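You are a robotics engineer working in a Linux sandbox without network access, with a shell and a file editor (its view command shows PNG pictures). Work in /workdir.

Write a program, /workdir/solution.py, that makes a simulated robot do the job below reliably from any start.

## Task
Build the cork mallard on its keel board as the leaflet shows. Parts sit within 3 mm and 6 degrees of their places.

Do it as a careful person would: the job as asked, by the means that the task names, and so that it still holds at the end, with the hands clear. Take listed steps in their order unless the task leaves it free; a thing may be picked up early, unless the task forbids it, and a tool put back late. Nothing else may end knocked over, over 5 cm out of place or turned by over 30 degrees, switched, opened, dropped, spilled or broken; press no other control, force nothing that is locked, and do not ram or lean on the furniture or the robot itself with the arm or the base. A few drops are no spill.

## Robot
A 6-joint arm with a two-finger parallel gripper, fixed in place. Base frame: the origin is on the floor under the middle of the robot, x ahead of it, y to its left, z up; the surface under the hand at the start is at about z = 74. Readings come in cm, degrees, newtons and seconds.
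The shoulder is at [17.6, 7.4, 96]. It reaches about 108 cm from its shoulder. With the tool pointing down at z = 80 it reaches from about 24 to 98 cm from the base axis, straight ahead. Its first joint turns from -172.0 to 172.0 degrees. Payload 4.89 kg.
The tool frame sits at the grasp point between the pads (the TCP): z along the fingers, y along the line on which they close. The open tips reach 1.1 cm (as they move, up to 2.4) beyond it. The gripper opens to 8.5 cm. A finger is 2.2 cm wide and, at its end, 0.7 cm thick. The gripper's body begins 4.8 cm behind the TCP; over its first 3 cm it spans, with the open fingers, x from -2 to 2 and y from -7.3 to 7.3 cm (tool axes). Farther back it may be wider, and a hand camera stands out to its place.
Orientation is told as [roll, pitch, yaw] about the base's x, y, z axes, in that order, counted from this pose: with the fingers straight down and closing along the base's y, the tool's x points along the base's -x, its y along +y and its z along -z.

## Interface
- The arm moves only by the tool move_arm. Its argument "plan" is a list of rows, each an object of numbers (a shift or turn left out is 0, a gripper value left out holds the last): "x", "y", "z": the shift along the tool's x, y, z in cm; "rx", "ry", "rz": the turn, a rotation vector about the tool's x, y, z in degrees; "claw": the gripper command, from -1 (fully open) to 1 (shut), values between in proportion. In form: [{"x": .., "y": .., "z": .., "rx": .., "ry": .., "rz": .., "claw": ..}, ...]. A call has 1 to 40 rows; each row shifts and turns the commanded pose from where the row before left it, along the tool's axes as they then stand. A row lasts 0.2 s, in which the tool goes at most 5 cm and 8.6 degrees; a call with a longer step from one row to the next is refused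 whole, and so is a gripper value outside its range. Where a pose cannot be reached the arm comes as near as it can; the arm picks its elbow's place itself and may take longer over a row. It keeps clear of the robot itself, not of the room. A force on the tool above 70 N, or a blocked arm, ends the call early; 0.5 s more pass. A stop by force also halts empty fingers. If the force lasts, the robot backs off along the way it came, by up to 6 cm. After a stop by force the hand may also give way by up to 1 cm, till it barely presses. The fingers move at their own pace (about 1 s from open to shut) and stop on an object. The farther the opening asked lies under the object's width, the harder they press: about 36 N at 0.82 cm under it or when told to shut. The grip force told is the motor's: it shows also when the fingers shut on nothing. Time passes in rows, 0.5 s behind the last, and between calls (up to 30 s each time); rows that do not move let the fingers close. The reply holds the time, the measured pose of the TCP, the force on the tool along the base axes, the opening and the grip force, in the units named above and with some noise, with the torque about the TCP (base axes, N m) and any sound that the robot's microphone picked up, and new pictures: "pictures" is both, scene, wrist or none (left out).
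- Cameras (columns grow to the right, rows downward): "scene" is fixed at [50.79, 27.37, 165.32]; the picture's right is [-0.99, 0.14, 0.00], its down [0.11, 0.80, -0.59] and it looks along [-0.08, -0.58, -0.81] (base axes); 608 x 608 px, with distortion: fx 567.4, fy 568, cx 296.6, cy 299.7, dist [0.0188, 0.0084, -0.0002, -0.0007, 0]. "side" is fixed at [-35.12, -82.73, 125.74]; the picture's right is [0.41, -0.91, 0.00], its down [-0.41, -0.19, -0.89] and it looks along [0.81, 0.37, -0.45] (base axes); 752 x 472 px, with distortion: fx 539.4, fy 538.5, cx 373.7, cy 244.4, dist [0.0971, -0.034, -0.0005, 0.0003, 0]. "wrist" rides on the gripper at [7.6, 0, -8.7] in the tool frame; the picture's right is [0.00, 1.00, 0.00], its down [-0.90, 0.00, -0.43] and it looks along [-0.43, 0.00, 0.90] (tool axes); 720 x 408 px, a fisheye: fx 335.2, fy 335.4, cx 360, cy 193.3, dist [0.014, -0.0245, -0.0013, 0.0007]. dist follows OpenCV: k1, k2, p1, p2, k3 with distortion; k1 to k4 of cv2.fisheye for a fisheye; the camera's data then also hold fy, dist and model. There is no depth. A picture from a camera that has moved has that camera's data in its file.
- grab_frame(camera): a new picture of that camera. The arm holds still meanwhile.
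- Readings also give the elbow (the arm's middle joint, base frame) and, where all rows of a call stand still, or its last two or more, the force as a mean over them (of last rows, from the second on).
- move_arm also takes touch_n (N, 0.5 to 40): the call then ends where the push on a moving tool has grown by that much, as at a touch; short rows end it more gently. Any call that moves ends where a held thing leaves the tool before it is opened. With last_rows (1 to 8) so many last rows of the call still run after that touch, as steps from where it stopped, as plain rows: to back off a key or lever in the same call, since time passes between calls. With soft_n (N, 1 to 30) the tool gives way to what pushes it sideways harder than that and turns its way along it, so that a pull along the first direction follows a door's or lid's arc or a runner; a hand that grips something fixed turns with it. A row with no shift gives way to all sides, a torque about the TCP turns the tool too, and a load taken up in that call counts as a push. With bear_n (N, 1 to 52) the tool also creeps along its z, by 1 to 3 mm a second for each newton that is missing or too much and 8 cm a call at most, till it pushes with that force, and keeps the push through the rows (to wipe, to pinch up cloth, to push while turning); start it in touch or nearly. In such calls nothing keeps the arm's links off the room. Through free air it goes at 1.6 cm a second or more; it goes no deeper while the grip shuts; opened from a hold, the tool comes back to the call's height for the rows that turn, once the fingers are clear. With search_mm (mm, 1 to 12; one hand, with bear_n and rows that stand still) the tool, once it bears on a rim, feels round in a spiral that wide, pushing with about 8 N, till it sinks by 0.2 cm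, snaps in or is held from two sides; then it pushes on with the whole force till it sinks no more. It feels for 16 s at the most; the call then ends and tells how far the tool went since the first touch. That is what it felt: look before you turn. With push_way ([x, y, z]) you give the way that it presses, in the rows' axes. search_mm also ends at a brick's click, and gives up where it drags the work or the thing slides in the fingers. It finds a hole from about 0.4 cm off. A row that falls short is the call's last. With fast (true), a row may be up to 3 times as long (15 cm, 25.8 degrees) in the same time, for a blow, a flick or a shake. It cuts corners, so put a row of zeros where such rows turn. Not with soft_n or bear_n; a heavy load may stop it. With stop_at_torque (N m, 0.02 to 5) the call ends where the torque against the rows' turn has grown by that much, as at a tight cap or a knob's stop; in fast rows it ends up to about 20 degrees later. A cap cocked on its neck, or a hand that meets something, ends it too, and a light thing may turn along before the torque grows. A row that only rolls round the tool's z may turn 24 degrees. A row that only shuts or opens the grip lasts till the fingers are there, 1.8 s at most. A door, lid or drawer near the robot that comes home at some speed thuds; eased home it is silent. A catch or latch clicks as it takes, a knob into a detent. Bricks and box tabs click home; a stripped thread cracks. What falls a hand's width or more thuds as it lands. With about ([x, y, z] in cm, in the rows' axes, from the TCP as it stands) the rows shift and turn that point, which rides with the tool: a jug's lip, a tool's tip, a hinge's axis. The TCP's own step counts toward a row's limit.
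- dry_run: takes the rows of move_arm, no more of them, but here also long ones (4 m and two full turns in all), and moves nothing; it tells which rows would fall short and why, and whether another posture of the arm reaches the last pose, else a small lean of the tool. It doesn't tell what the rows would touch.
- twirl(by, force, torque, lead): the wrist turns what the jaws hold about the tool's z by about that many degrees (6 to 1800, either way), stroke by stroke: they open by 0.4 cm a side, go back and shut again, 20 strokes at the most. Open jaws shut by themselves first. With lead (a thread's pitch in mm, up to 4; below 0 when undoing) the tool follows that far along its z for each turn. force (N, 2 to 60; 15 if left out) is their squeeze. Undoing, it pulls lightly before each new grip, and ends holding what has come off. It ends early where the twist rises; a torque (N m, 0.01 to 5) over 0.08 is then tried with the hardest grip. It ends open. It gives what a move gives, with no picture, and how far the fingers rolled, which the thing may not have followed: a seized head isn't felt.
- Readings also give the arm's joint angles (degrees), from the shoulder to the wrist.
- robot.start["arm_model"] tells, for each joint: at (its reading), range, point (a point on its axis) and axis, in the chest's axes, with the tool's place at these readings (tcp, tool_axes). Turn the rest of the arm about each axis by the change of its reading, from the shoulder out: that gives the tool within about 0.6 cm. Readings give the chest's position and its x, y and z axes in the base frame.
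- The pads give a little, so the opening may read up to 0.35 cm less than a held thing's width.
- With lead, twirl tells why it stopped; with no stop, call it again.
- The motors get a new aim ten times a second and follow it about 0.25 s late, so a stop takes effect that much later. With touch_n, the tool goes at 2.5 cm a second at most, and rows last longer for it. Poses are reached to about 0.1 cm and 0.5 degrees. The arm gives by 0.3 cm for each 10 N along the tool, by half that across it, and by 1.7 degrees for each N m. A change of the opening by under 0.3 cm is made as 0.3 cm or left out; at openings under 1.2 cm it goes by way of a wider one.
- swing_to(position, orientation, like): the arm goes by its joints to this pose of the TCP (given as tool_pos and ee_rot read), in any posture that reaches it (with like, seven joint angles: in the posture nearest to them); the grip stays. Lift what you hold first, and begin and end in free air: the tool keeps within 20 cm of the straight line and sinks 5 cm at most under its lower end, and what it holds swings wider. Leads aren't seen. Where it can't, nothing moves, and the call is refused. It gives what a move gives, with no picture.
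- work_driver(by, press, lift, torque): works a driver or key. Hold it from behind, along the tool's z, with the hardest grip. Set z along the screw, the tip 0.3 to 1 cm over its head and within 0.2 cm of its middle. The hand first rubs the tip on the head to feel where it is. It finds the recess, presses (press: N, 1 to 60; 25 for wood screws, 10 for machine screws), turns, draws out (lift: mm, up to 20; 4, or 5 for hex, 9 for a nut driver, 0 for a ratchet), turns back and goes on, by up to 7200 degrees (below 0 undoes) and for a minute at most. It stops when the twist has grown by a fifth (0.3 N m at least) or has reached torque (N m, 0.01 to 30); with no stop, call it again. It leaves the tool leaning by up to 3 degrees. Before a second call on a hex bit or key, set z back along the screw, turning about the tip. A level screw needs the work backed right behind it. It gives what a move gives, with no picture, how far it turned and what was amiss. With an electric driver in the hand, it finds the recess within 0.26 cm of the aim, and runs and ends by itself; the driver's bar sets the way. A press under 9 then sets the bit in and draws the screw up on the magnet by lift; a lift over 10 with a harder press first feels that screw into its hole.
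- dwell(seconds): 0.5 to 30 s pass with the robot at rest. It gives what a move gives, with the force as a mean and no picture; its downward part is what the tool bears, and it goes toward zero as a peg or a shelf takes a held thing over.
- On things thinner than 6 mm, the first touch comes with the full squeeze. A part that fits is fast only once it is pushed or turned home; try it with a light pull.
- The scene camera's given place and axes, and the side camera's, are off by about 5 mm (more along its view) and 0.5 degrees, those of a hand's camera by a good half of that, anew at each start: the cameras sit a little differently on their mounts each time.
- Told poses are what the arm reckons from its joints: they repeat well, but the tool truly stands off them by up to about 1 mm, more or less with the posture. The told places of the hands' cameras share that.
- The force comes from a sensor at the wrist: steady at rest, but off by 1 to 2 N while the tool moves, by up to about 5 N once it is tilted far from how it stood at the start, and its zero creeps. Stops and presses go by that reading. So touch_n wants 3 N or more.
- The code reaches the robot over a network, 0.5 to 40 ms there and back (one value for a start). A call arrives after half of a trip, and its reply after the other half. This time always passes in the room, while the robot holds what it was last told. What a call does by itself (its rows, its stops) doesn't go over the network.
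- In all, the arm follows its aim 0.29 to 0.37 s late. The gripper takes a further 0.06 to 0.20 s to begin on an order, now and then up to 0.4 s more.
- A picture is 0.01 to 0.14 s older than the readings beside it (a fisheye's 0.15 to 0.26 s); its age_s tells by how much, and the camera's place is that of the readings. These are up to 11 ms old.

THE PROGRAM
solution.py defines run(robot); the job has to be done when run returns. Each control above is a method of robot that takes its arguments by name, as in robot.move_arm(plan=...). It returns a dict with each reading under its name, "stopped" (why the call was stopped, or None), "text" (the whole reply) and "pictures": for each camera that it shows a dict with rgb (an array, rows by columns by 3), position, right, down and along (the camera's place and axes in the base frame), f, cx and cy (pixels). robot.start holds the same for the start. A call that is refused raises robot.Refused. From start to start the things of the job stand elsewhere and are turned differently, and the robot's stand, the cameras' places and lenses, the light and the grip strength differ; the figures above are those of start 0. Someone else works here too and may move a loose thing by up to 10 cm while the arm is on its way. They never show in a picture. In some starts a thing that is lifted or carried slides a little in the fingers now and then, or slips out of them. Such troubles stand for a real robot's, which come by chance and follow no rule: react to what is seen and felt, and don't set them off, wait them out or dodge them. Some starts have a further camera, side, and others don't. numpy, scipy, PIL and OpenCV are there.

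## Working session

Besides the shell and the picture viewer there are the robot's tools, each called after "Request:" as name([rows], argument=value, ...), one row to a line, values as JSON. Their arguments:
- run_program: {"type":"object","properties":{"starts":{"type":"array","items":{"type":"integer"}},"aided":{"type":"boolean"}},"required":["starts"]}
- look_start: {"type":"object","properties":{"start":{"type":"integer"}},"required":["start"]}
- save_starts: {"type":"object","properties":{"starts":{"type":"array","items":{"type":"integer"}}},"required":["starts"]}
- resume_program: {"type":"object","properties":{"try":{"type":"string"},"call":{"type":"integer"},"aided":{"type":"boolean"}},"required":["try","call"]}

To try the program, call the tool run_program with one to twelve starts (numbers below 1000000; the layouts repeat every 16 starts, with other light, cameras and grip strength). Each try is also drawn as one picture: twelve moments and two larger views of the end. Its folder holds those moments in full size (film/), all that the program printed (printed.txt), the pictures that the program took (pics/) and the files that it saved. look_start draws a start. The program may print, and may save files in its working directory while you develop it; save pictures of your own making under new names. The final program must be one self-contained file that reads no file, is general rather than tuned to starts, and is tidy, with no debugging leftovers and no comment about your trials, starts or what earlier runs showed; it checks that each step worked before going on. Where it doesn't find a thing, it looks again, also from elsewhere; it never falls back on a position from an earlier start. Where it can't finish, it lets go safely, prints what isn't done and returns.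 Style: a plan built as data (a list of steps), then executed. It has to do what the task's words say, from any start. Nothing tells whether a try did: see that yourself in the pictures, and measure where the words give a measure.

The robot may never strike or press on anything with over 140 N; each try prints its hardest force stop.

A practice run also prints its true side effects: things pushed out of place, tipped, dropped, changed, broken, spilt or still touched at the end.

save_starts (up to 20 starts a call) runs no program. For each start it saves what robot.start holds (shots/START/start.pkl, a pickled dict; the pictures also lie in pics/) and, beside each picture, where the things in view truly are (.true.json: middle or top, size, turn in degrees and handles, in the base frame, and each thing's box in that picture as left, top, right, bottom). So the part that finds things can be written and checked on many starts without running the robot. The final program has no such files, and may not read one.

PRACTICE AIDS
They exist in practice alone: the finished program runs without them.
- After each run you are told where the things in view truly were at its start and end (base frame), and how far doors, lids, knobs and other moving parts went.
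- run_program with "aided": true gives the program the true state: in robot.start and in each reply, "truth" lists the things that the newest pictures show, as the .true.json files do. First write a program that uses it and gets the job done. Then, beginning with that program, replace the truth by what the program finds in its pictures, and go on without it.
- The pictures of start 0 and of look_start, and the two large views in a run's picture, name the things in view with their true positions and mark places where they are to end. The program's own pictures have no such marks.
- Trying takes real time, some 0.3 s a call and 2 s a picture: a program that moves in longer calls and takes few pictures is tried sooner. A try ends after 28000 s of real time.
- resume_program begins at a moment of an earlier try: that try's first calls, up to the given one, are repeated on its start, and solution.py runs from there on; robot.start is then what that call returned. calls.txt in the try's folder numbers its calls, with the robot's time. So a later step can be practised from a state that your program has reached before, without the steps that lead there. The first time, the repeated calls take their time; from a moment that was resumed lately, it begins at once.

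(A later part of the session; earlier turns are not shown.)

View /workdir/v/scene0.png

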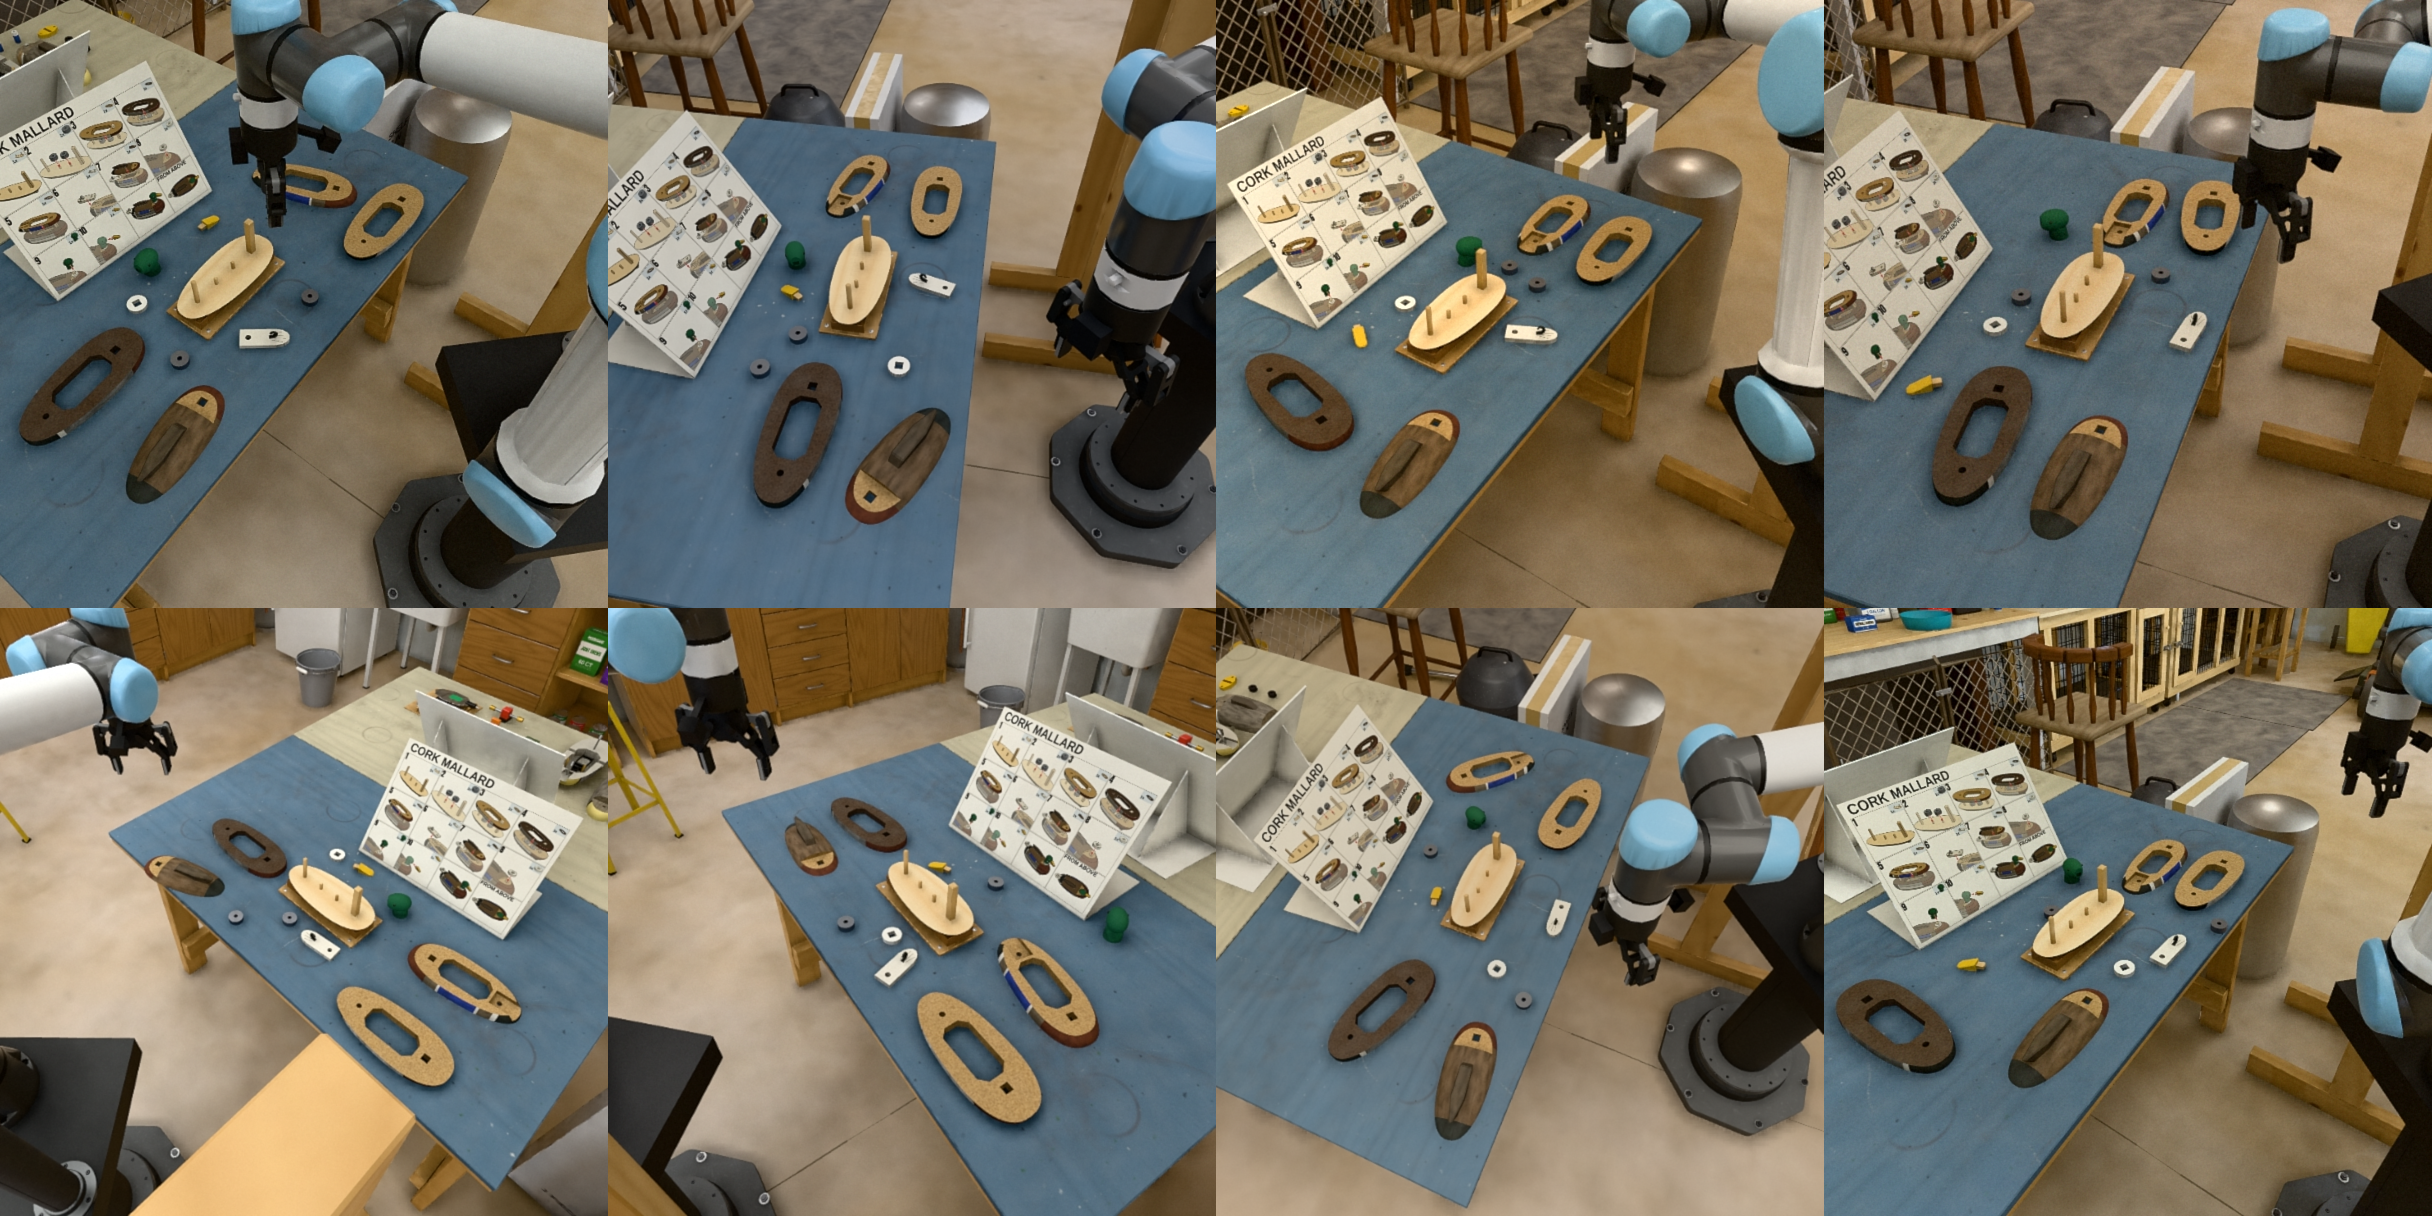

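View /workdir/v/scene1.png

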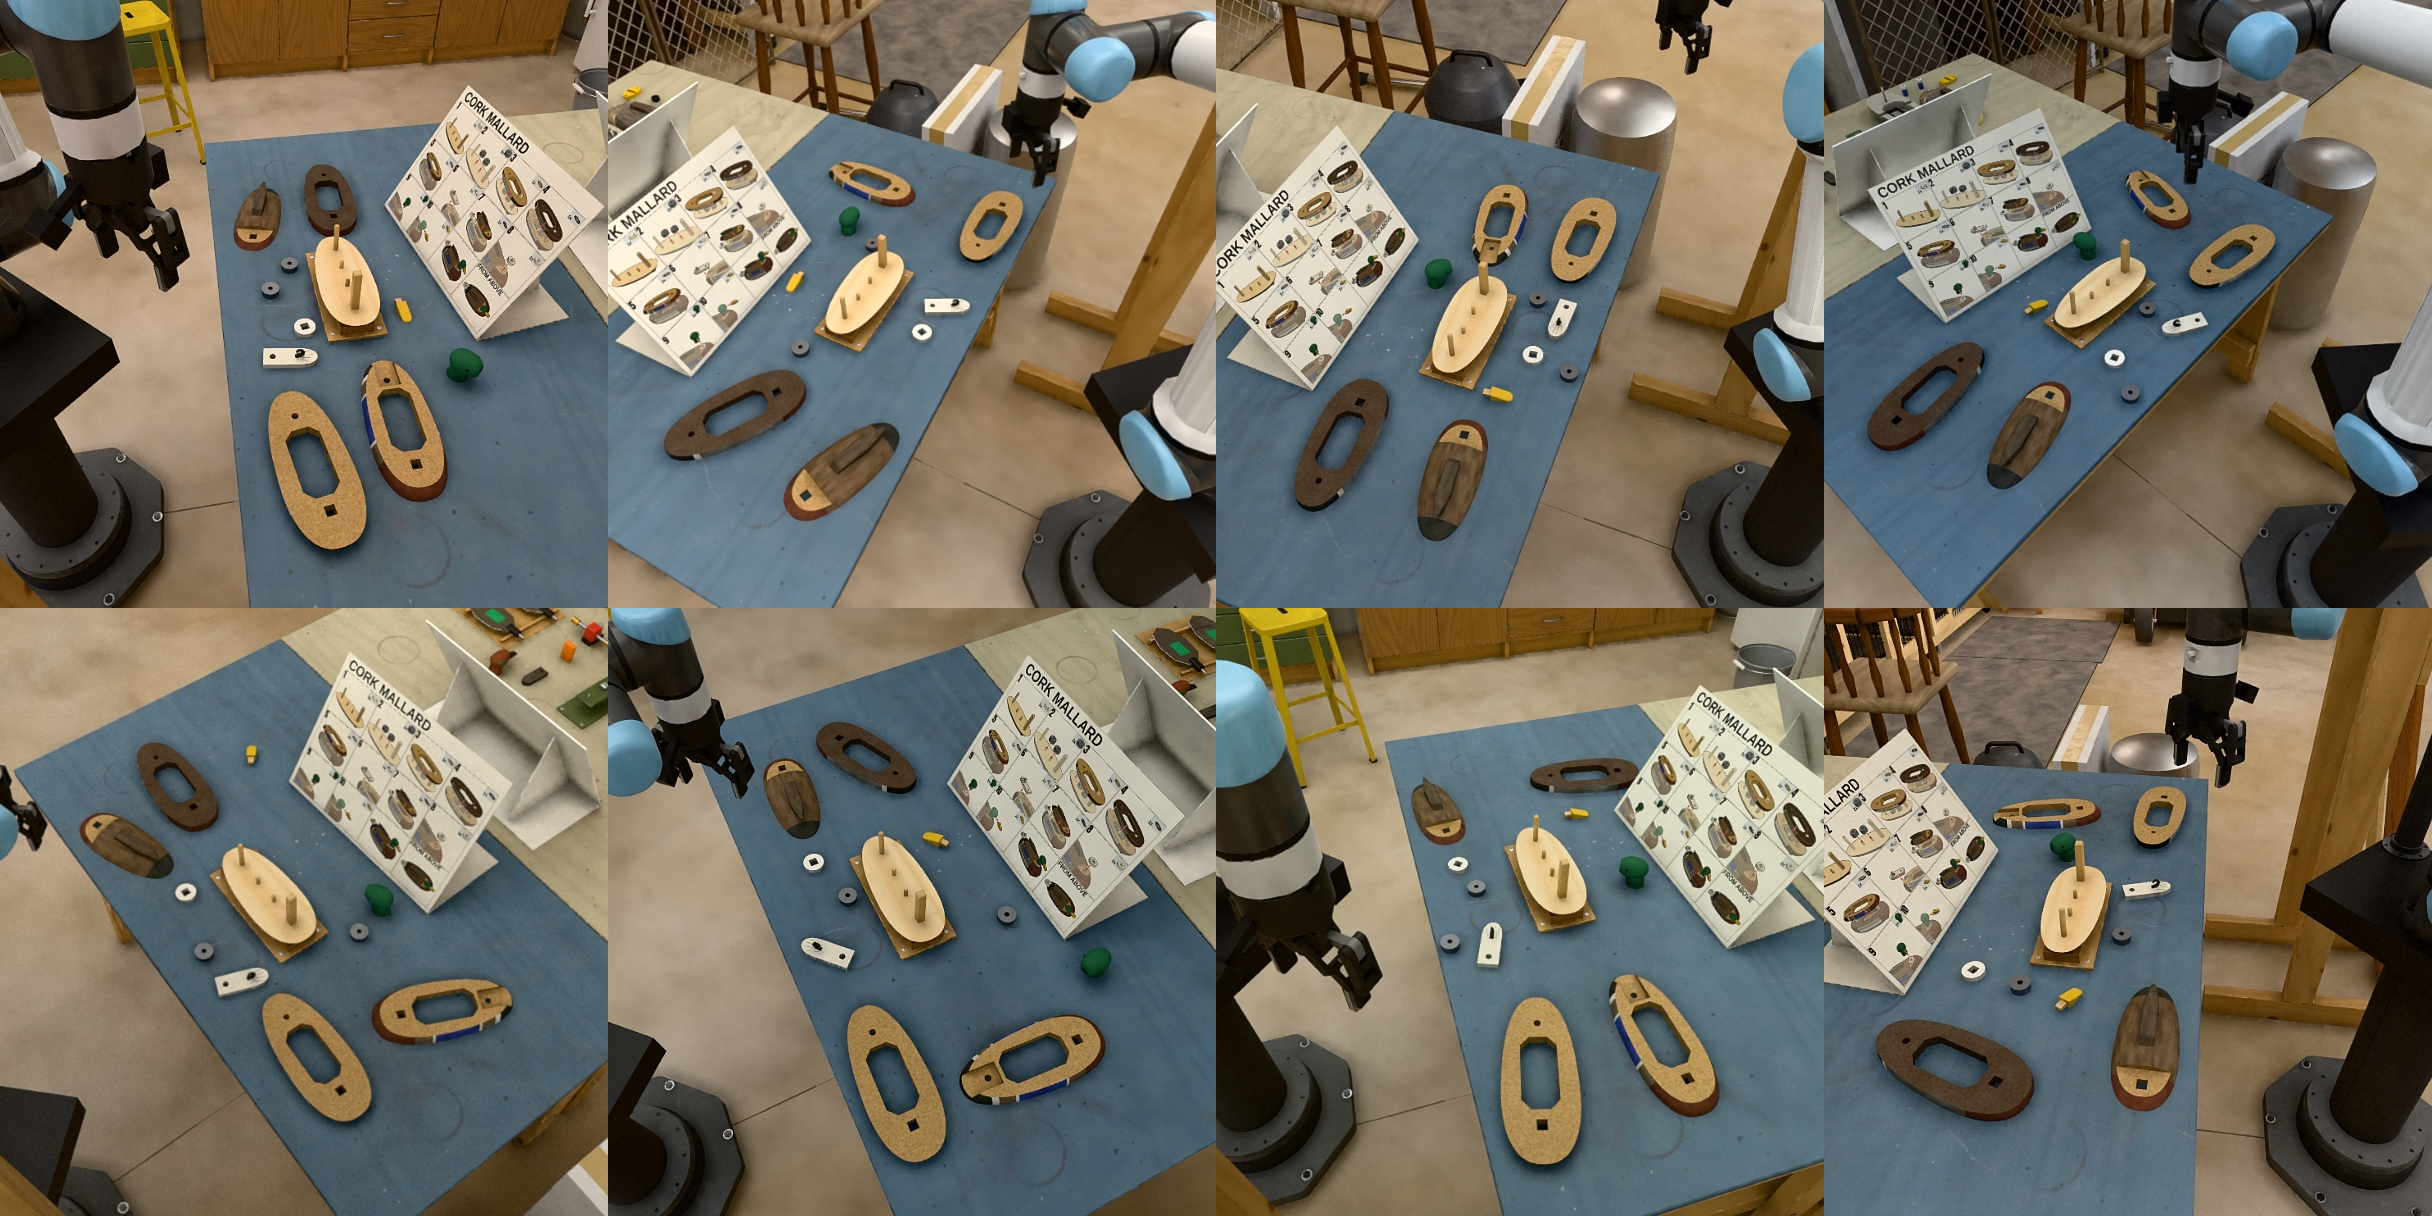

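View /workdir/v/wrist0.png

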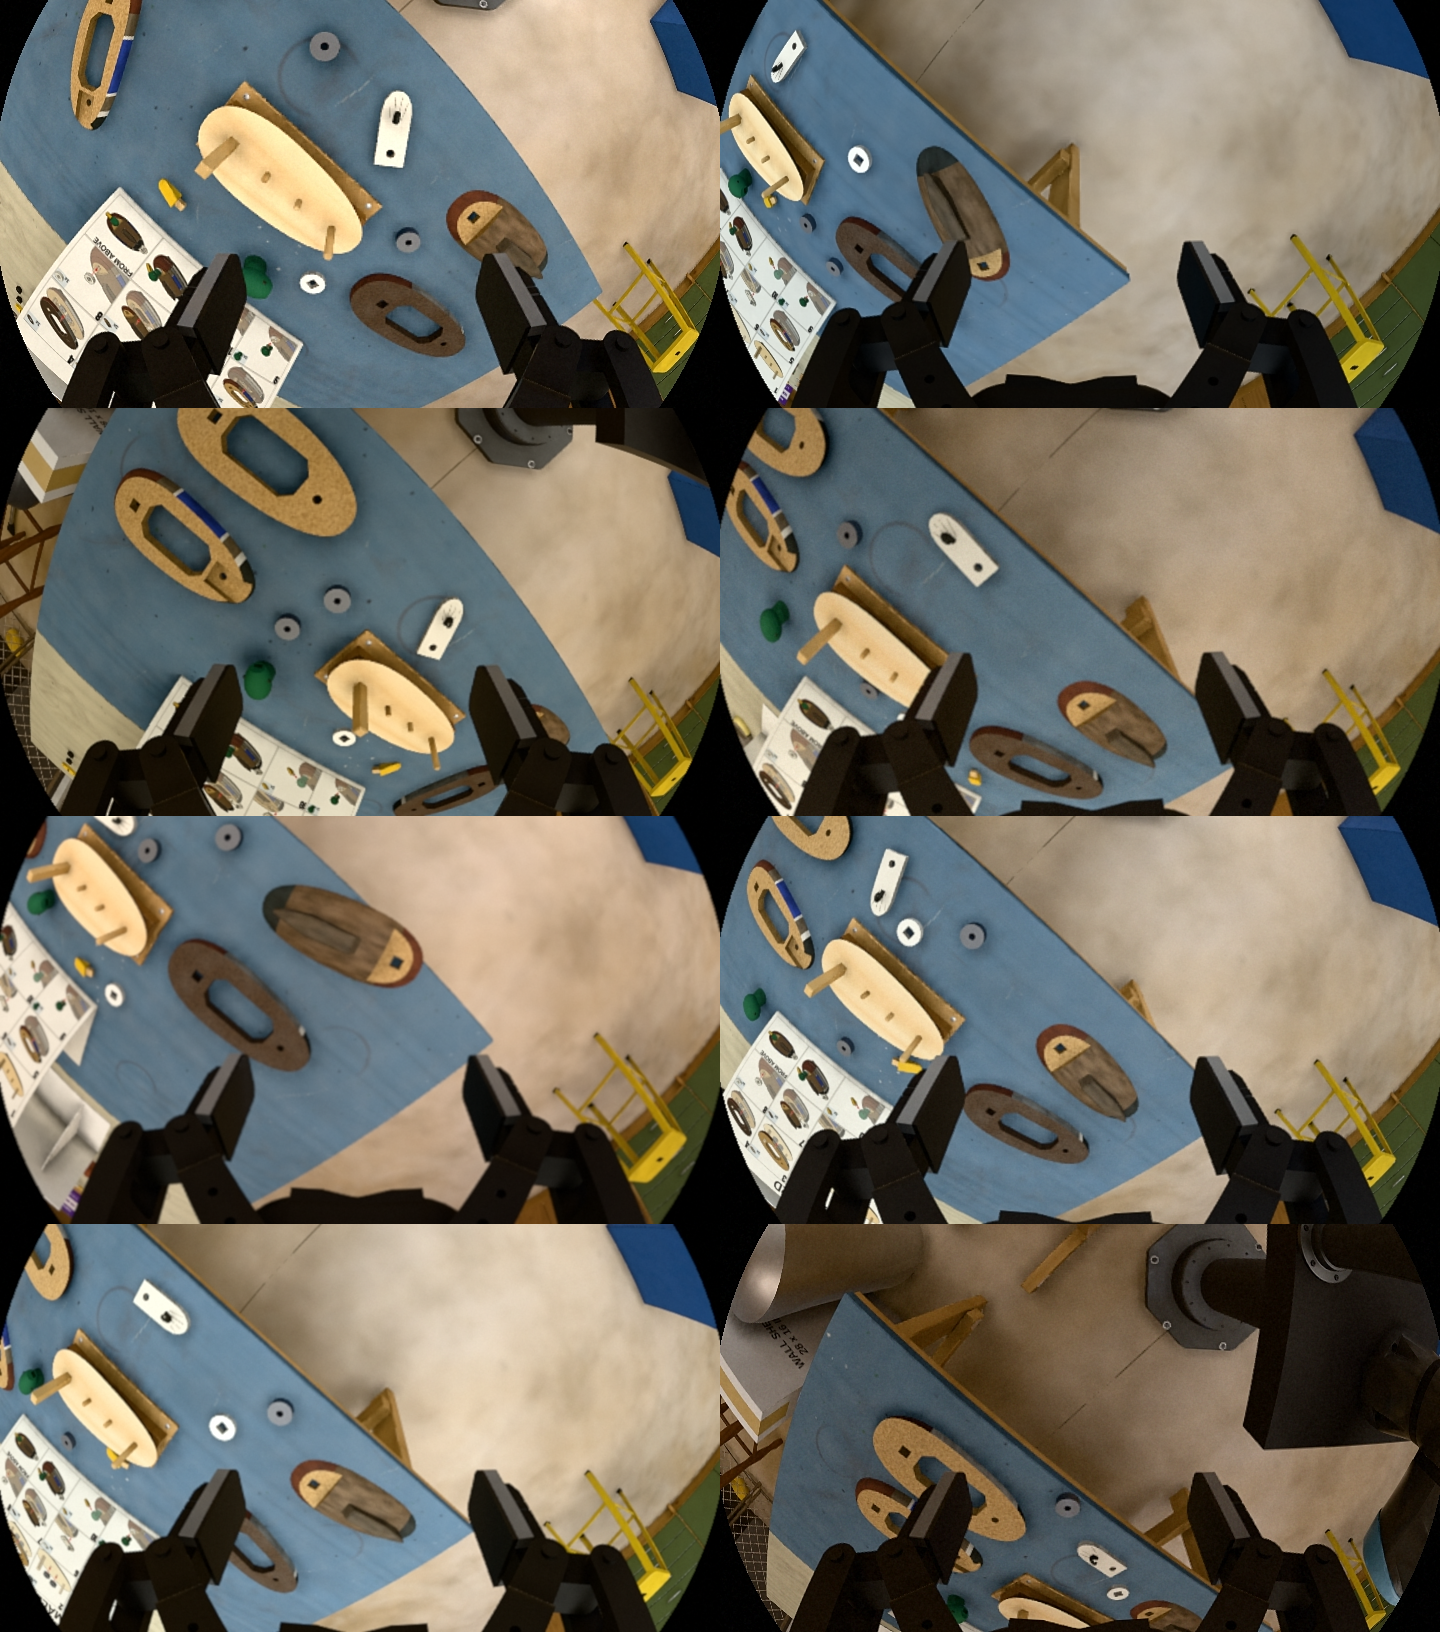

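```bash
cd /workdir; python3 -c "
import json,pickle,numpy as np
from collections import defaultdict
D=defaultdict(list)
for i in range(16):
    T={}
    for c in ['scene','wrist','side']:
        t=json.load(open(f'shots/{i}/pics/000_{c}.true.json'))
        for th in t['things']:
            T[(th['name'],tuple(th['centre']))]=th
    for k,th in T.items(): D[k[0]].append((i,th))
for n,l in D.items():
    print(n)
    for i,th in l: print('  ',i,th['centre'],th['size'],th['yaw'],th['tilt'],th['foot_top_z'],{k:v for k,v in th.items() if k not in ('name','centre','size','yaw','tilt','foot_top_z','box')} or '')
for i in range(16):
    s=pickle.load(open(f'shots/{i}/start.pkl','rb'))
    p=s['pictures']
    print(i,s['tool_pos'],s['ee_rot'],s['chest position'],p['scene']['position'],round(p['scene']['f']),np.round(p['wrist']['position']-s['tool_pos'],2),p['wrist']['along'],p['wrist']['f'],p['side']['position'])
"
```

```text
ballast weight
   0 [62.9, -28.4, 74.7] [3.4, 3.2, 1.4] -105.0 0 [74.0, 75.4] 
   0 [37.1, -39.1, 74.7] [3.4, 3.2, 1.4] 10.0 0 [74.0, 75.4] 
   1 [81.6, -41.9, 74.7] [3.4, 3.2, 1.4] 101.0 0 [74.0, 75.4] 
   1 [72.5, -44.8, 74.7] [3.4, 3.2, 1.4] 148.0 0 [74.0, 75.4] 
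   2 [43.7, -63.4, 74.7] [3.4, 3.2, 1.4] -137.0 0 [74.0, 75.4] 
   2 [39.5, -56.5, 74.7] [3.4, 3.2, 1.4] 44.0 0 [74.0, 75.4] 
   3 [43.7, -47.0, 74.7] [3.4, 3.2, 1.4] -104.0 0 [74.0, 75.4] 
   3 [68.7, -51.8, 74.7] [3.4, 3.2, 1.4] 109.0 0 [74.0, 75.4] 
   4 [48.7, -36.9, 74.7] [3.4, 3.2, 1.4] 160.0 0 [74.0, 75.4] 
   4 [48.4, -49.4, 74.7] [3.4, 3.2, 1.4] 169.0 0 [74.0, 75.4] 
   5 [67.0, -61.4, 74.7] [3.4, 3.2, 1.4] 57.0 0 [74.0, 75.4] 
   5 [48.4, -32.8, 74.7] [3.4, 3.2, 1.4] -177.0 0 [74.0, 75.4] 
   6 [69.3, -15.8, 74.7] [3.4, 3.2, 1.4] 137.0 0 [74.0, 75.4] 
   6 [75.2, -60.6, 74.7] [3.4, 3.2, 1.4] 177.0 0 [74.0, 75.4] 
   7 [61.7, -56.1, 74.7] [3.4, 3.2, 1.4] 93.0 0 [74.0, 75.4] 
   7 [28.0, -45.2, 74.7] [3.4, 3.2, 1.4] 35.0 0 [74.0, 75.4] 
   8 [44.7, -33.0, 74.7] [3.4, 3.2, 1.4] -141.0 0 [74.0, 75.4] 
   8 [52.7, -31.8, 74.7] [3.4, 3.2, 1.4] 105.0 0 [74.0, 75.4] 
   9 [43.4, -71.1, 74.7] [3.4, 3.2, 1.4] 129.0 0 [74.0, 75.4] 
   9 [65.1, -47.1, 74.7] [3.4, 3.2, 1.4] -40.0 0 [74.0, 75.4] 
   10 [44.4, -46.4, 74.7] [3.4, 3.2, 1.4] -77.0 0 [74.0, 75.4] 
   10 [46.8, -27.9, 74.7] [3.4, 3.2, 1.4] 156.0 0 [74.0, 75.4] 
   11 [47.0, -37.9, 74.7] [3.4, 3.2, 1.4] -53.0 0 [74.0, 75.4] 
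   11 [52.3, -17.1, 74.7] [3.4, 3.2, 1.4] -8.0 0 [74.0, 75.4] 
   12 [56.1, -62.5, 74.7] [3.4, 3.2, 1.4] 0.0 0 [74.0, 75.4] 
   12 [47.8, -34.9, 74.7] [3.4, 3.2, 1.4] -109.0 0 [74.0, 75.4] 
   13 [53.1, -38.9, 74.7] [3.4, 3.2, 1.4] -44.0 0 [74.0, 75.4] 
   13 [58.9, -67.9, 74.7] [3.4, 3.2, 1.4] -159.0 0 [74.0, 75.4] 
   14 [40.8, -44.2, 74.7] [3.4, 3.2, 1.4] 156.0 0 [74.0, 75.4] 
   14 [26.9, -47.3, 74.7] [3.4, 3.2, 1.4] -46.0 0 [74.0, 75.4] 
   15 [48.8, -35.5, 74.7] [3.4, 3.2, 1.4] 42.0 0 [74.0, 75.4] 
   15 [69.2, -36.3, 74.7] [3.4, 3.2, 1.4] -124.0 0 [74.0, 75.4] 
tan cork ring
   0 [17.7, -57.4, 74.9] [25.7, 11.1, 1.8] -135.0 0 [74.0, 75.8] 
   1 [27.1, -61.5, 74.9] [25.7, 11.1, 1.8] -135.0 0 [74.0, 75.8] 
   2 [21.2, -64.6, 74.9] [25.7, 11.1, 1.8] -132.0 0 [74.0, 75.8] 
   3 [25.9, -59.8, 74.9] [25.7, 11.1, 1.8] -126.0 0 [74.0, 75.8] 
   4 [20.1, -69.9, 74.9] [25.7, 11.1, 1.8] -133.0 0 [74.0, 75.8] 
   5 [24.7, -61.3, 74.9] [25.7, 11.1, 1.8] -134.0 0 [74.0, 75.8] 
   6 [37.9, -58.6, 74.9] [25.7, 11.1, 1.8] 39.0 0 [74.0, 75.8] 
   7 [24.6, -61.6, 74.9] [25.7, 11.1, 1.8] -134.0 0 [74.0, 75.8] 
   8 [19.1, -60.4, 74.9] [25.7, 11.1, 1.8] -126.0 0 [74.0, 75.8] 
   9 [14.9, -68.2, 74.9] [25.7, 11.1, 1.8] -135.0 0 [74.0, 75.8] 
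   10 [28.4, -57.3, 74.9] [25.7, 11.1, 1.8] -136.0 0 [74.0, 75.8] 
   11 [25.9, -52.8, 74.9] [25.7, 11.1, 1.8] -141.0 0 [74.0, 75.8] 
   12 [30.8, -57.5, 74.9] [25.7, 11.1, 1.8] -137.0 0 [74.0, 75.8] 
   13 [23.7, -58.3, 74.9] [25.7, 11.1, 1.8] -137.0 0 [74.0, 75.8] 
   14 [12.4, -72.5, 74.9] [25.7, 11.1, 1.8] -150.0 0 [74.0, 75.8] 
   15 [17.1, -62.5, 74.9] [25.7, 11.1, 1.8] -140.0 0 [74.0, 75.8] 
dark cork ring
   0 [79.8, -26.0, 74.9] [26.0, 11.2, 1.7] -133.0 0 [74.0, 75.7] 
   1 [81.8, -27.4, 74.9] [26.0, 11.2, 1.7] -137.0 0 [74.0, 75.7] 
   2 [86.0, -34.6, 74.9] [26.0, 11.2, 1.7] 122.0 0 [74.0, 75.7] 
   3 [84.6, -24.8, 74.9] [26.0, 11.2, 1.7] -127.0 0 [74.0, 75.7] 
   4 [72.6, -37.8, 74.9] [26.0, 11.2, 1.7] -136.0 0 [74.0, 75.7] 
   5 [83.3, -27.8, 74.9] [26.0, 11.2, 1.7] -127.0 0 [74.0, 75.7] 
   6 [96.6, -25.0, 74.9] [26.0, 11.2, 1.7] -153.0 0 [74.0, 75.7] 
   7 [89.8, -30.5, 74.9] [26.0, 11.2, 1.7] -47.0 0 [74.0, 75.7] 
   8 [76.3, -25.6, 74.9] [26.0, 11.2, 1.7] -138.0 0 [74.0, 75.7] 
   9 [78.8, -36.4, 74.9] [26.0, 11.2, 1.7] -166.0 0 [74.0, 75.7] 
   10 [89.7, -31.8, 74.9] [26.0, 11.2, 1.7] -132.0 0 [74.0, 75.7] 
   11 [89.7, -20.3, 74.9] [26.0, 11.2, 1.7] 52.0 0 [74.0, 75.7] 
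   12 [86.0, -20.5, 74.9] [26.0, 11.2, 1.7] -138.0 0 [74.0, 75.7] 
   13 [87.2, -29.4, 74.9] [26.0, 11.2, 1.7] 70.0 0 [74.0, 75.7] 
   14 [85.0, -47.1, 74.9] [26.0, 11.2, 1.7] -53.0 0 [74.0, 75.7] 
   15 [84.8, -28.9, 74.9] [26.0, 11.2, 1.7] 117.0 0 [74.0, 75.7] 
notched cork ring
   0 [33.2, -72.1, 74.9] [25.1, 10.8, 1.7] 154.0 0 [74.0, 75.7] 
   1 [38.3, -78.0, 74.9] [25.1, 10.8, 1.7] -148.0 0 [74.0, 75.7] 
   2 [30.7, -77.7, 74.9] [25.1, 10.8, 1.7] -133.0 0 [74.0, 75.7] 
   3 [38.3, -68.7, 74.9] [25.1, 10.8, 1.7] -136.0 0 [74.0, 75.7] 
   4 [32.4, -86.5, 74.9] [25.1, 10.8, 1.7] 50.0 0 [74.0, 75.7] 
   5 [40.9, -72.3, 74.9] [25.1, 10.8, 1.7] -144.0 0 [74.0, 75.7] 
   6 [51.4, -81.4, 74.9] [25.1, 10.8, 1.7] 1.0 0 [74.0, 75.7] 
   7 [35.4, -70.5, 74.9] [25.1, 10.8, 1.7] -131.0 0 [74.0, 75.7] 
   8 [33.4, -67.7, 74.9] [25.1, 10.8, 1.7] -135.0 0 [74.0, 75.7] 
   9 [37.6, -93.5, 74.9] [25.1, 10.8, 1.7] 130.0 0 [74.0, 75.7] 
   10 [42.5, -70.1, 74.9] [25.1, 10.8, 1.7] -126.0 0 [74.0, 75.7] 
   11 [40.7, -76.6, 74.9] [25.1, 10.8, 1.7] 114.0 0 [74.0, 75.7] 
   12 [43.0, -78.9, 74.9] [25.1, 10.8, 1.7] 110.0 0 [74.0, 75.7] 
   13 [34.4, -78.7, 74.9] [25.1, 10.8, 1.7] -49.0 0 [74.0, 75.7] 
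   14 [27.1, -85.8, 74.9] [25.1, 10.8, 1.7] -131.0 0 [74.0, 75.7] 
   15 [37.0, -79.8, 74.9] [25.1, 10.8, 1.7] 149.0 0 [74.0, 75.7] 
tail board
   0 [47.0, -31.1, 75.5] [9.4, 3.6, 3.0] -7.0 0 [74.0, 77.0] 
   1 [44.2, -41.0, 75.5] [9.4, 3.6, 3.0] 120.0 0 [74.0, 77.0] 
   2 [44.0, -42.4, 75.5] [9.4, 3.6, 3.0] -19.0 0 [74.0, 77.0] 
   3 [46.3, -31.5, 75.5] [9.4, 3.6, 3.0] 38.0 0 [74.0, 77.0] 
   4 [41.7, -56.1, 75.5] [9.4, 3.6, 3.0] -129.0 0 [74.0, 77.0] 
   5 [40.1, -45.6, 75.5] [9.4, 3.6, 3.0] 152.0 0 [74.0, 77.0] 
   6 [54.4, -31.3, 75.5] [9.4, 3.6, 3.0] -131.0 0 [74.0, 77.0] 
   7 [39.8, -40.2, 75.5] [9.4, 3.6, 3.0] 43.0 0 [74.0, 77.0] 
   8 [33.8, -45.8, 75.5] [9.4, 3.6, 3.0] 126.0 0 [74.0, 77.0] 
   9 [33.6, -48.4, 75.5] [9.4, 3.6, 3.0] -17.0 0 [74.0, 77.0] 
   10 [42.3, -40.1, 75.5] [9.4, 3.6, 3.0] -136.0 0 [74.0, 77.0] 
   11 [39.9, -33.3, 75.5] [9.4, 3.6, 3.0] -165.0 0 [74.0, 77.0] 
   12 [43.2, -42.9, 75.5] [9.4, 3.6, 3.0] 115.0 0 [74.0, 77.0] 
   13 [41.2, -39.5, 75.5] [9.4, 3.6, 3.0] -91.0 0 [74.0, 77.0] 
   14 [30.5, -53.5, 75.5] [9.4, 3.6, 3.0] -156.0 0 [74.0, 77.0] 
   15 [36.4, -43.4, 75.5] [9.4, 3.6, 3.0] -26.0 0 [74.0, 77.0] 
cork back
   0 [64.0, -13.1, 75.8] [22.3, 9.6, 3.6] -127.0 0 [74.0, 77.6] 
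   1 [71.1, -13.3, 75.8] [22.3, 9.6, 3.6] 17.0 0 [74.0, 77.6] 
   2 [68.7, -18.2, 75.8] [22.3, 9.6, 3.6] -128.0 0 [74.0, 77.6] 
   3 [74.8, -12.2, 75.8] [22.3, 9.6, 3.6] -137.0 0 [74.0, 77.6] 
   4 [62.3, -22.6, 75.8] [22.3, 9.6, 3.6] 64.0 0 [74.0, 77.6] 
   5 [71.9, -16.6, 75.8] [22.3, 9.6, 3.6] -141.0 0 [74.0, 77.6] 
   6 [85.6, -5.7, 75.8] [22.3, 9.6, 3.6] -126.0 0 [74.0, 77.6] 
   7 [63.1, -23.9, 75.8] [22.3, 9.6, 3.6] -133.0 0 [74.0, 77.6] 
   8 [62.2, -16.4, 75.8] [22.3, 9.6, 3.6] -150.0 0 [74.0, 77.6] 
   9 [62.9, -20.9, 75.8] [22.3, 9.6, 3.6] 23.0 0 [74.0, 77.6] 
   10 [74.5, -17.8, 75.8] [22.3, 9.6, 3.6] -128.0 0 [74.0, 77.6] 
   11 [70.9, -11.0, 75.8] [22.3, 9.6, 3.6] -118.0 0 [74.0, 77.6] 
   12 [69.7, -14.3, 75.8] [22.3, 9.6, 3.6] 63.0 0 [74.0, 77.6] 
   13 [72.3, -18.7, 75.8] [22.3, 9.6, 3.6] 40.0 0 [74.0, 77.6] 
   14 [57.4, -23.7, 75.8] [22.3, 9.6, 3.6] -130.0 0 [74.0, 77.6] 
   15 [59.6, -15.1, 75.8] [22.3, 9.6, 3.6] 45.0 0 [74.0, 77.6] 
neck collar
   0 [71.0, -42.5, 74.4] [3.9, 3.9, 0.9] 29.0 0 [74.0, 74.9] 
   1 [61.2, -28.1, 74.4] [3.9, 3.9, 0.9] 136.0 0 [74.0, 74.9] 
   2 [65.7, -56.3, 74.4] [3.9, 3.9, 0.9] 130.0 0 [74.0, 74.9] 
   3 [75.2, -46.5, 74.4] [3.9, 3.9, 0.9] 107.0 0 [74.0, 74.9] 
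   4 [70.1, -61.4, 74.4] [3.9, 3.9, 0.9] -126.0 0 [74.0, 74.9] 
   5 [47.4, -42.6, 74.4] [3.9, 3.9, 0.9] 126.0 0 [74.0, 74.9] 
   6 [71.7, -24.7, 74.4] [3.9, 3.9, 0.9] -145.0 0 [74.0, 74.9] 
   7 [49.7, -36.6, 74.4] [3.9, 3.9, 0.9] -164.0 0 [74.0, 74.9] 
   8 [41.0, -43.8, 74.4] [3.9, 3.9, 0.9] -35.0 0 [74.0, 74.9] 
   9 [40.9, -43.5, 74.4] [3.9, 3.9, 0.9] 18.0 0 [74.0, 74.9] 
   10 [51.2, -34.6, 74.4] [3.9, 3.9, 0.9] -126.0 0 [74.0, 74.9] 
   11 [54.7, -25.8, 74.4] [3.9, 3.9, 0.9] -117.0 0 [74.0, 74.9] 
   12 [60.1, -28.6, 74.4] [3.9, 3.9, 0.9] -45.0 0 [74.0, 74.9] 
   13 [58.2, -29.7, 74.4] [3.9, 3.9, 0.9] -133.0 0 [74.0, 74.9] 
   14 [44.8, -37.4, 74.4] [3.9, 3.9, 0.9] -174.0 0 [74.0, 74.9] 
   15 [73.8, -44.2, 74.4] [3.9, 3.9, 0.9] 18.0 0 [74.0, 74.9] 
mallard head
   0 [68.5, -50.8, 76.9] [5.5, 3.9, 5.8] 54.0 0 [74.0, 79.8] 
   1 [63.4, -61.9, 76.9] [5.5, 3.9, 5.8] 66.0 0 [74.0, 79.8] 
   2 [51.2, -68.2, 76.9] [5.5, 3.9, 5.8] 171.0 0 [74.0, 79.8] 
   3 [55.7, -67.9, 76.9] [5.5, 3.9, 5.8] -7.0 0 [74.0, 79.8] 
   4 [51.3, -74.9, 76.9] [5.5, 3.9, 5.8] 80.0 0 [74.0, 79.8] 
   5 [57.4, -85.4, 76.9] [5.5, 3.9, 5.8] -2.0 0 [74.0, 79.8] 
   6 [61.7, -65.0, 76.9] [5.5, 3.9, 5.8] 117.0 0 [74.0, 79.8] 
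   7 [55.6, -68.2, 76.9] [5.5, 3.9, 5.8] 114.0 0 [74.0, 79.8] 
   8 [47.9, -71.5, 76.9] [5.5, 3.9, 5.8] -97.0 0 [74.0, 79.8] 
   9 [47.0, -78.6, 76.9] [5.5, 3.9, 5.8] -143.0 0 [74.0, 79.8] 
   10 [60.7, -60.1, 76.9] [5.5, 3.9, 5.8] 176.0 0 [74.0, 79.8] 
   11 [59.5, -57.0, 76.9] [5.5, 3.9, 5.8] -35.0 0 [74.0, 79.8] 
   12 [62.7, -65.4, 76.9] [5.5, 3.9, 5.8] 65.0 0 [74.0, 79.8] 
   13 [53.4, -84.7, 76.9] [5.5, 3.9, 5.8] 147.0 0 [74.0, 79.8] 
   14 [57.8, -69.5, 76.9] [5.5, 3.9, 5.8] 103.0 0 [74.0, 79.8] 
   15 [43.1, -63.0, 76.9] [5.5, 3.9, 5.8] 0.0 0 [74.0, 79.8] 
bill
   0 [55.8, -62.7, 74.9] [5.5, 2.1, 1.8] -140.0 0 [74.0, 75.8] 
   1 [68.3, -55.3, 74.9] [5.5, 2.1, 1.8] -78.0 0 [74.0, 75.8] 
   2 [74.8, -48.5, 74.9] [5.5, 2.1, 1.8] 97.0 0 [74.0, 75.8] 
   3 [89.7, -37.7, 74.9] [5.5, 2.1, 1.8] -9.0 0 [74.0, 75.8] 
   4 [64.8, -67.9, 74.9] [5.5, 2.1, 1.8] -116.0 0 [74.0, 75.8] 
   5 [70.2, -48.5, 74.9] [5.5, 2.1, 1.8] 68.0 0 [74.0, 75.8] 
   6 [78.0, -47.6, 74.9] [5.5, 2.1, 1.8] -119.0 0 [74.0, 75.8] 
   7 [78.1, -42.8, 74.9] [5.5, 2.1, 1.8] -21.0 0 [74.0, 75.8] 
   8 [55.2, -56.3, 74.9] [5.5, 2.1, 1.8] -128.0 0 [74.0, 75.8] 
   9 [62.7, -65.3, 74.9] [5.5, 2.1, 1.8] 44.0 0 [74.0, 75.8] 
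   10 [60.9, -29.3, 74.9] [5.5, 2.1, 1.8] 146.0 0 [74.0, 75.8] 
   11 [70.5, -40.7, 74.9] [5.5, 2.1, 1.8] -140.0 0 [74.0, 75.8] 
   12 [97.0, -34.7, 74.9] [5.5, 2.1, 1.8] 7.0 0 [74.0, 75.8] 
   13 [71.4, -50.2, 74.9] [5.5, 2.1, 1.8] 78.0 0 [74.0, 75.8] 
   14 [71.2, -51.4, 74.9] [5.5, 2.1, 1.8] -49.0 0 [74.0, 75.8] 
   15 [64.5, -29.1, 74.9] [5.5, 2.1, 1.8] -162.0 0 [74.0, 75.8] 
keel board
   0 [53.0, -44.5, 80.9] [24.4, 10.5, 11.8] -135.0 0 [75.0, 86.8] 
   2 [56.6, -48.1, 80.9] [24.4, 10.5, 11.8] -135.0 0 [75.0, 86.8] 
   3 [60.1, -44.5, 80.9] [24.4, 10.5, 11.8] -135.0 0 [75.0, 86.8] 
   5 [56.6, -48.1, 80.9] [24.4, 10.5, 11.8] -135.0 0 [75.0, 86.8] 
   9 [49.5, -55.2, 80.9] [24.4, 10.5, 11.8] -135.0 0 [75.0, 86.8] 
   11 [56.6, -41.0, 80.9] [24.4, 10.5, 11.8] -135.0 0 [75.0, 86.8] 
   13 [56.6, -48.1, 80.9] [24.4, 10.5, 11.8] -135.0 0 [75.0, 86.8] 
   15 [53.0, -44.5, 80.9] [24.4, 10.5, 11.8] -135.0 0 [75.0, 86.8] 
0 [44.29, -35.26, 106.22] [-0.1, -0.1, 0.0] [0.0, -0.02, 96.0] [ 50.79  27.37 165.32] 567 [-7.62 -0.01  8.64] [ 0.4323 -0.0017 -0.9017] 335.2 [-35.12 -82.73 125.74]
1 [55.99, 2.92, 104.06] [0.0, -0.1, 0.0] [0.01, -0.01, 96.0] [ 95.93  20.53 157.71] 565 [-7.67  0.03  8.68] [ 4.317e-01  4.000e-04 -9.020e-01] 335.2 [ 93.87  84.68 112.69]
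2 [29.04, -53.82, 105.68] [0.0, 0.0, 0.0] [0.01, 0.0, 96.01] [ 69.55  60.24 166.95] 769 [-7.6   0.02  8.67] [ 0.4296 -0.002  -0.903 ] 335.2 [-33.6  -89.98 122.77]
3 [43.94, -17.75, 100.93] [-0.1, 0.0, 0.0] [0.02, 0.01, 95.99] [102.45  57.21 163.88] 816 [-7.62  0.05  8.67] [ 0.4294 -0.001  -0.9031] 335.2 [ 69.47  85.77 120.89]
4 [60.42, -20.39, 107.24] [0.0, 0.0, 0.0] [0.0, -0.01, 96.01] [-23.26 -51.32 166.41] 496 [-7.65 -0.01  8.66] [ 4.301e-01 -1.000e-04 -9.028e-01] 335.2 [ 57.12  41.78 123.67]
5 [46.01, -18.7, 109.01] [0.0, 0.0, 0.1] [0.01, -0.0, 96.0] [-19.83 -59.95 149.56] 515 [-7.67 -0.04  8.66] [ 4.297e-01  7.000e-04 -9.030e-01] 335.2 [ 64.08  43.48 125.95]
6 [58.7, -5.37, 106.01] [0.0, 0.0, 0.0] [0.0, 0.01, 96.0] [ 87.93  24.67 179.52] 542 [-7.62 -0.03  8.66] [ 0.4309  0.001  -0.9024] 335.2 [100.79  58.95 126.59]
7 [5.13, -43.49, 101.94] [0.0, 0.0, 0.0] [-0.01, -0.01, 95.99] [ 64.34  33.42 143.09] 518 [-7.64  0.01  8.68] [ 0.4311 -0.001  -0.9023] 335.2 [119.18  59.71 122.82]
8 [11.5, -41.63, 111.09] [0.0, 0.0, 0.0] [0.01, -0.01, 95.99] [-15.63 -82.53 152.2 ] 573 [-7.62 -0.04  8.67] [ 0.4305 -0.     -0.9026] 335.2 [ 86.83  39.62 121.7 ]
9 [18.87, -52.18, 104.39] [0.0, 0.0, 0.0] [0.0, -0.0, 96.01] [ 65.58  20.23 165.31] 556 [-7.64  0.    8.67] [ 4.302e-01 -4.000e-04 -9.027e-01] 335.2 [ 69.92  78.22 135.12]
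10 [6.77, -64.28, 109.97] [0.0, 0.0, 0.0] [0.0, 0.0, 96.0] [ 88.29  38.67 191.84] 740 [-7.67 -0.02  8.67] [ 4.312e-01  9.000e-04 -9.023e-01] 335.2 [ 77.09  45.94 126.99]
11 [41.31, -39.65, 110.0] [0.0, 0.0, 0.0] [0.01, -0.0, 96.01] [ 57.47  42.43 165.96] 576 [-7.63 -0.03  8.64] [ 0.43    0.0019 -0.9028] 335.2 [ 92.1   62.85 109.98]
12 [49.66, -4.82, 100.74] [-0.1, -0.1, 0.1] [0.0, -0.01, 95.99] [-22.25 -63.09 207.16] 825 [-7.64 -0.04  8.66] [ 0.4304 -0.0018 -0.9026] 335.2 [-36.88 -84.89 110.99]
13 [50.9, -19.45, 101.02] [0.0, 0.0, 0.0] [0.0, 0.0, 96.0] [ -1.55 -68.31 173.12] 626 [-7.67  0.03  8.65] [ 0.431  -0.0015 -0.9024] 335.2 [ 86.46  52.71 108.79]
14 [-4.35, -55.92, 108.08] [-0.1, -0.1, 0.0] [0.0, -0.02, 96.01] [-25.18 -88.85 155.07] 581 [-7.64  0.03  8.64] [ 0.4321 -0.0023 -0.9019] 335.2 [ 68.66  33.53 114.64]
15 [35.5, -32.75, 104.66] [0.0, -0.1, 0.0] [-0.0, 0.02, 96.0] [ 95.3   26.34 146.75] 583 [-7.74  0.03  8.59] [ 4.314e-01  1.000e-04 -9.021e-01] 335.2 [ 62.84  89.37 118.76]
```

Request:
look_start(start=4)

```text
clock: 0.0
tool_pos: [60.42, -20.39, 107.24]
ee_rot: [0.0, 0.0, 0.0]
contact_force: [0.0, 0.0, 0.0]
ft_torque: [0.0, 0.0, 0.0]
gripper_width: 8.51
finger_force: 0.0
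joint angles: [-33.9, 10.7, 0.0, 88.6, 99.3, 90.0, -33.9]
elbow: [12.89, -3.78, 137.79]
chest position: [0.0, -0.01, 96.01]
chest axes: [[1.0, 0.0002, 0.0], [-0.0002, 1.0, 0.0], [0.0, 0.0, 1.0]]
pictures: runs/002_start4/pics/000_scene.png, runs/002_start4/pics/000_wrist.png, runs/002_start4/pics/000_side.png
```

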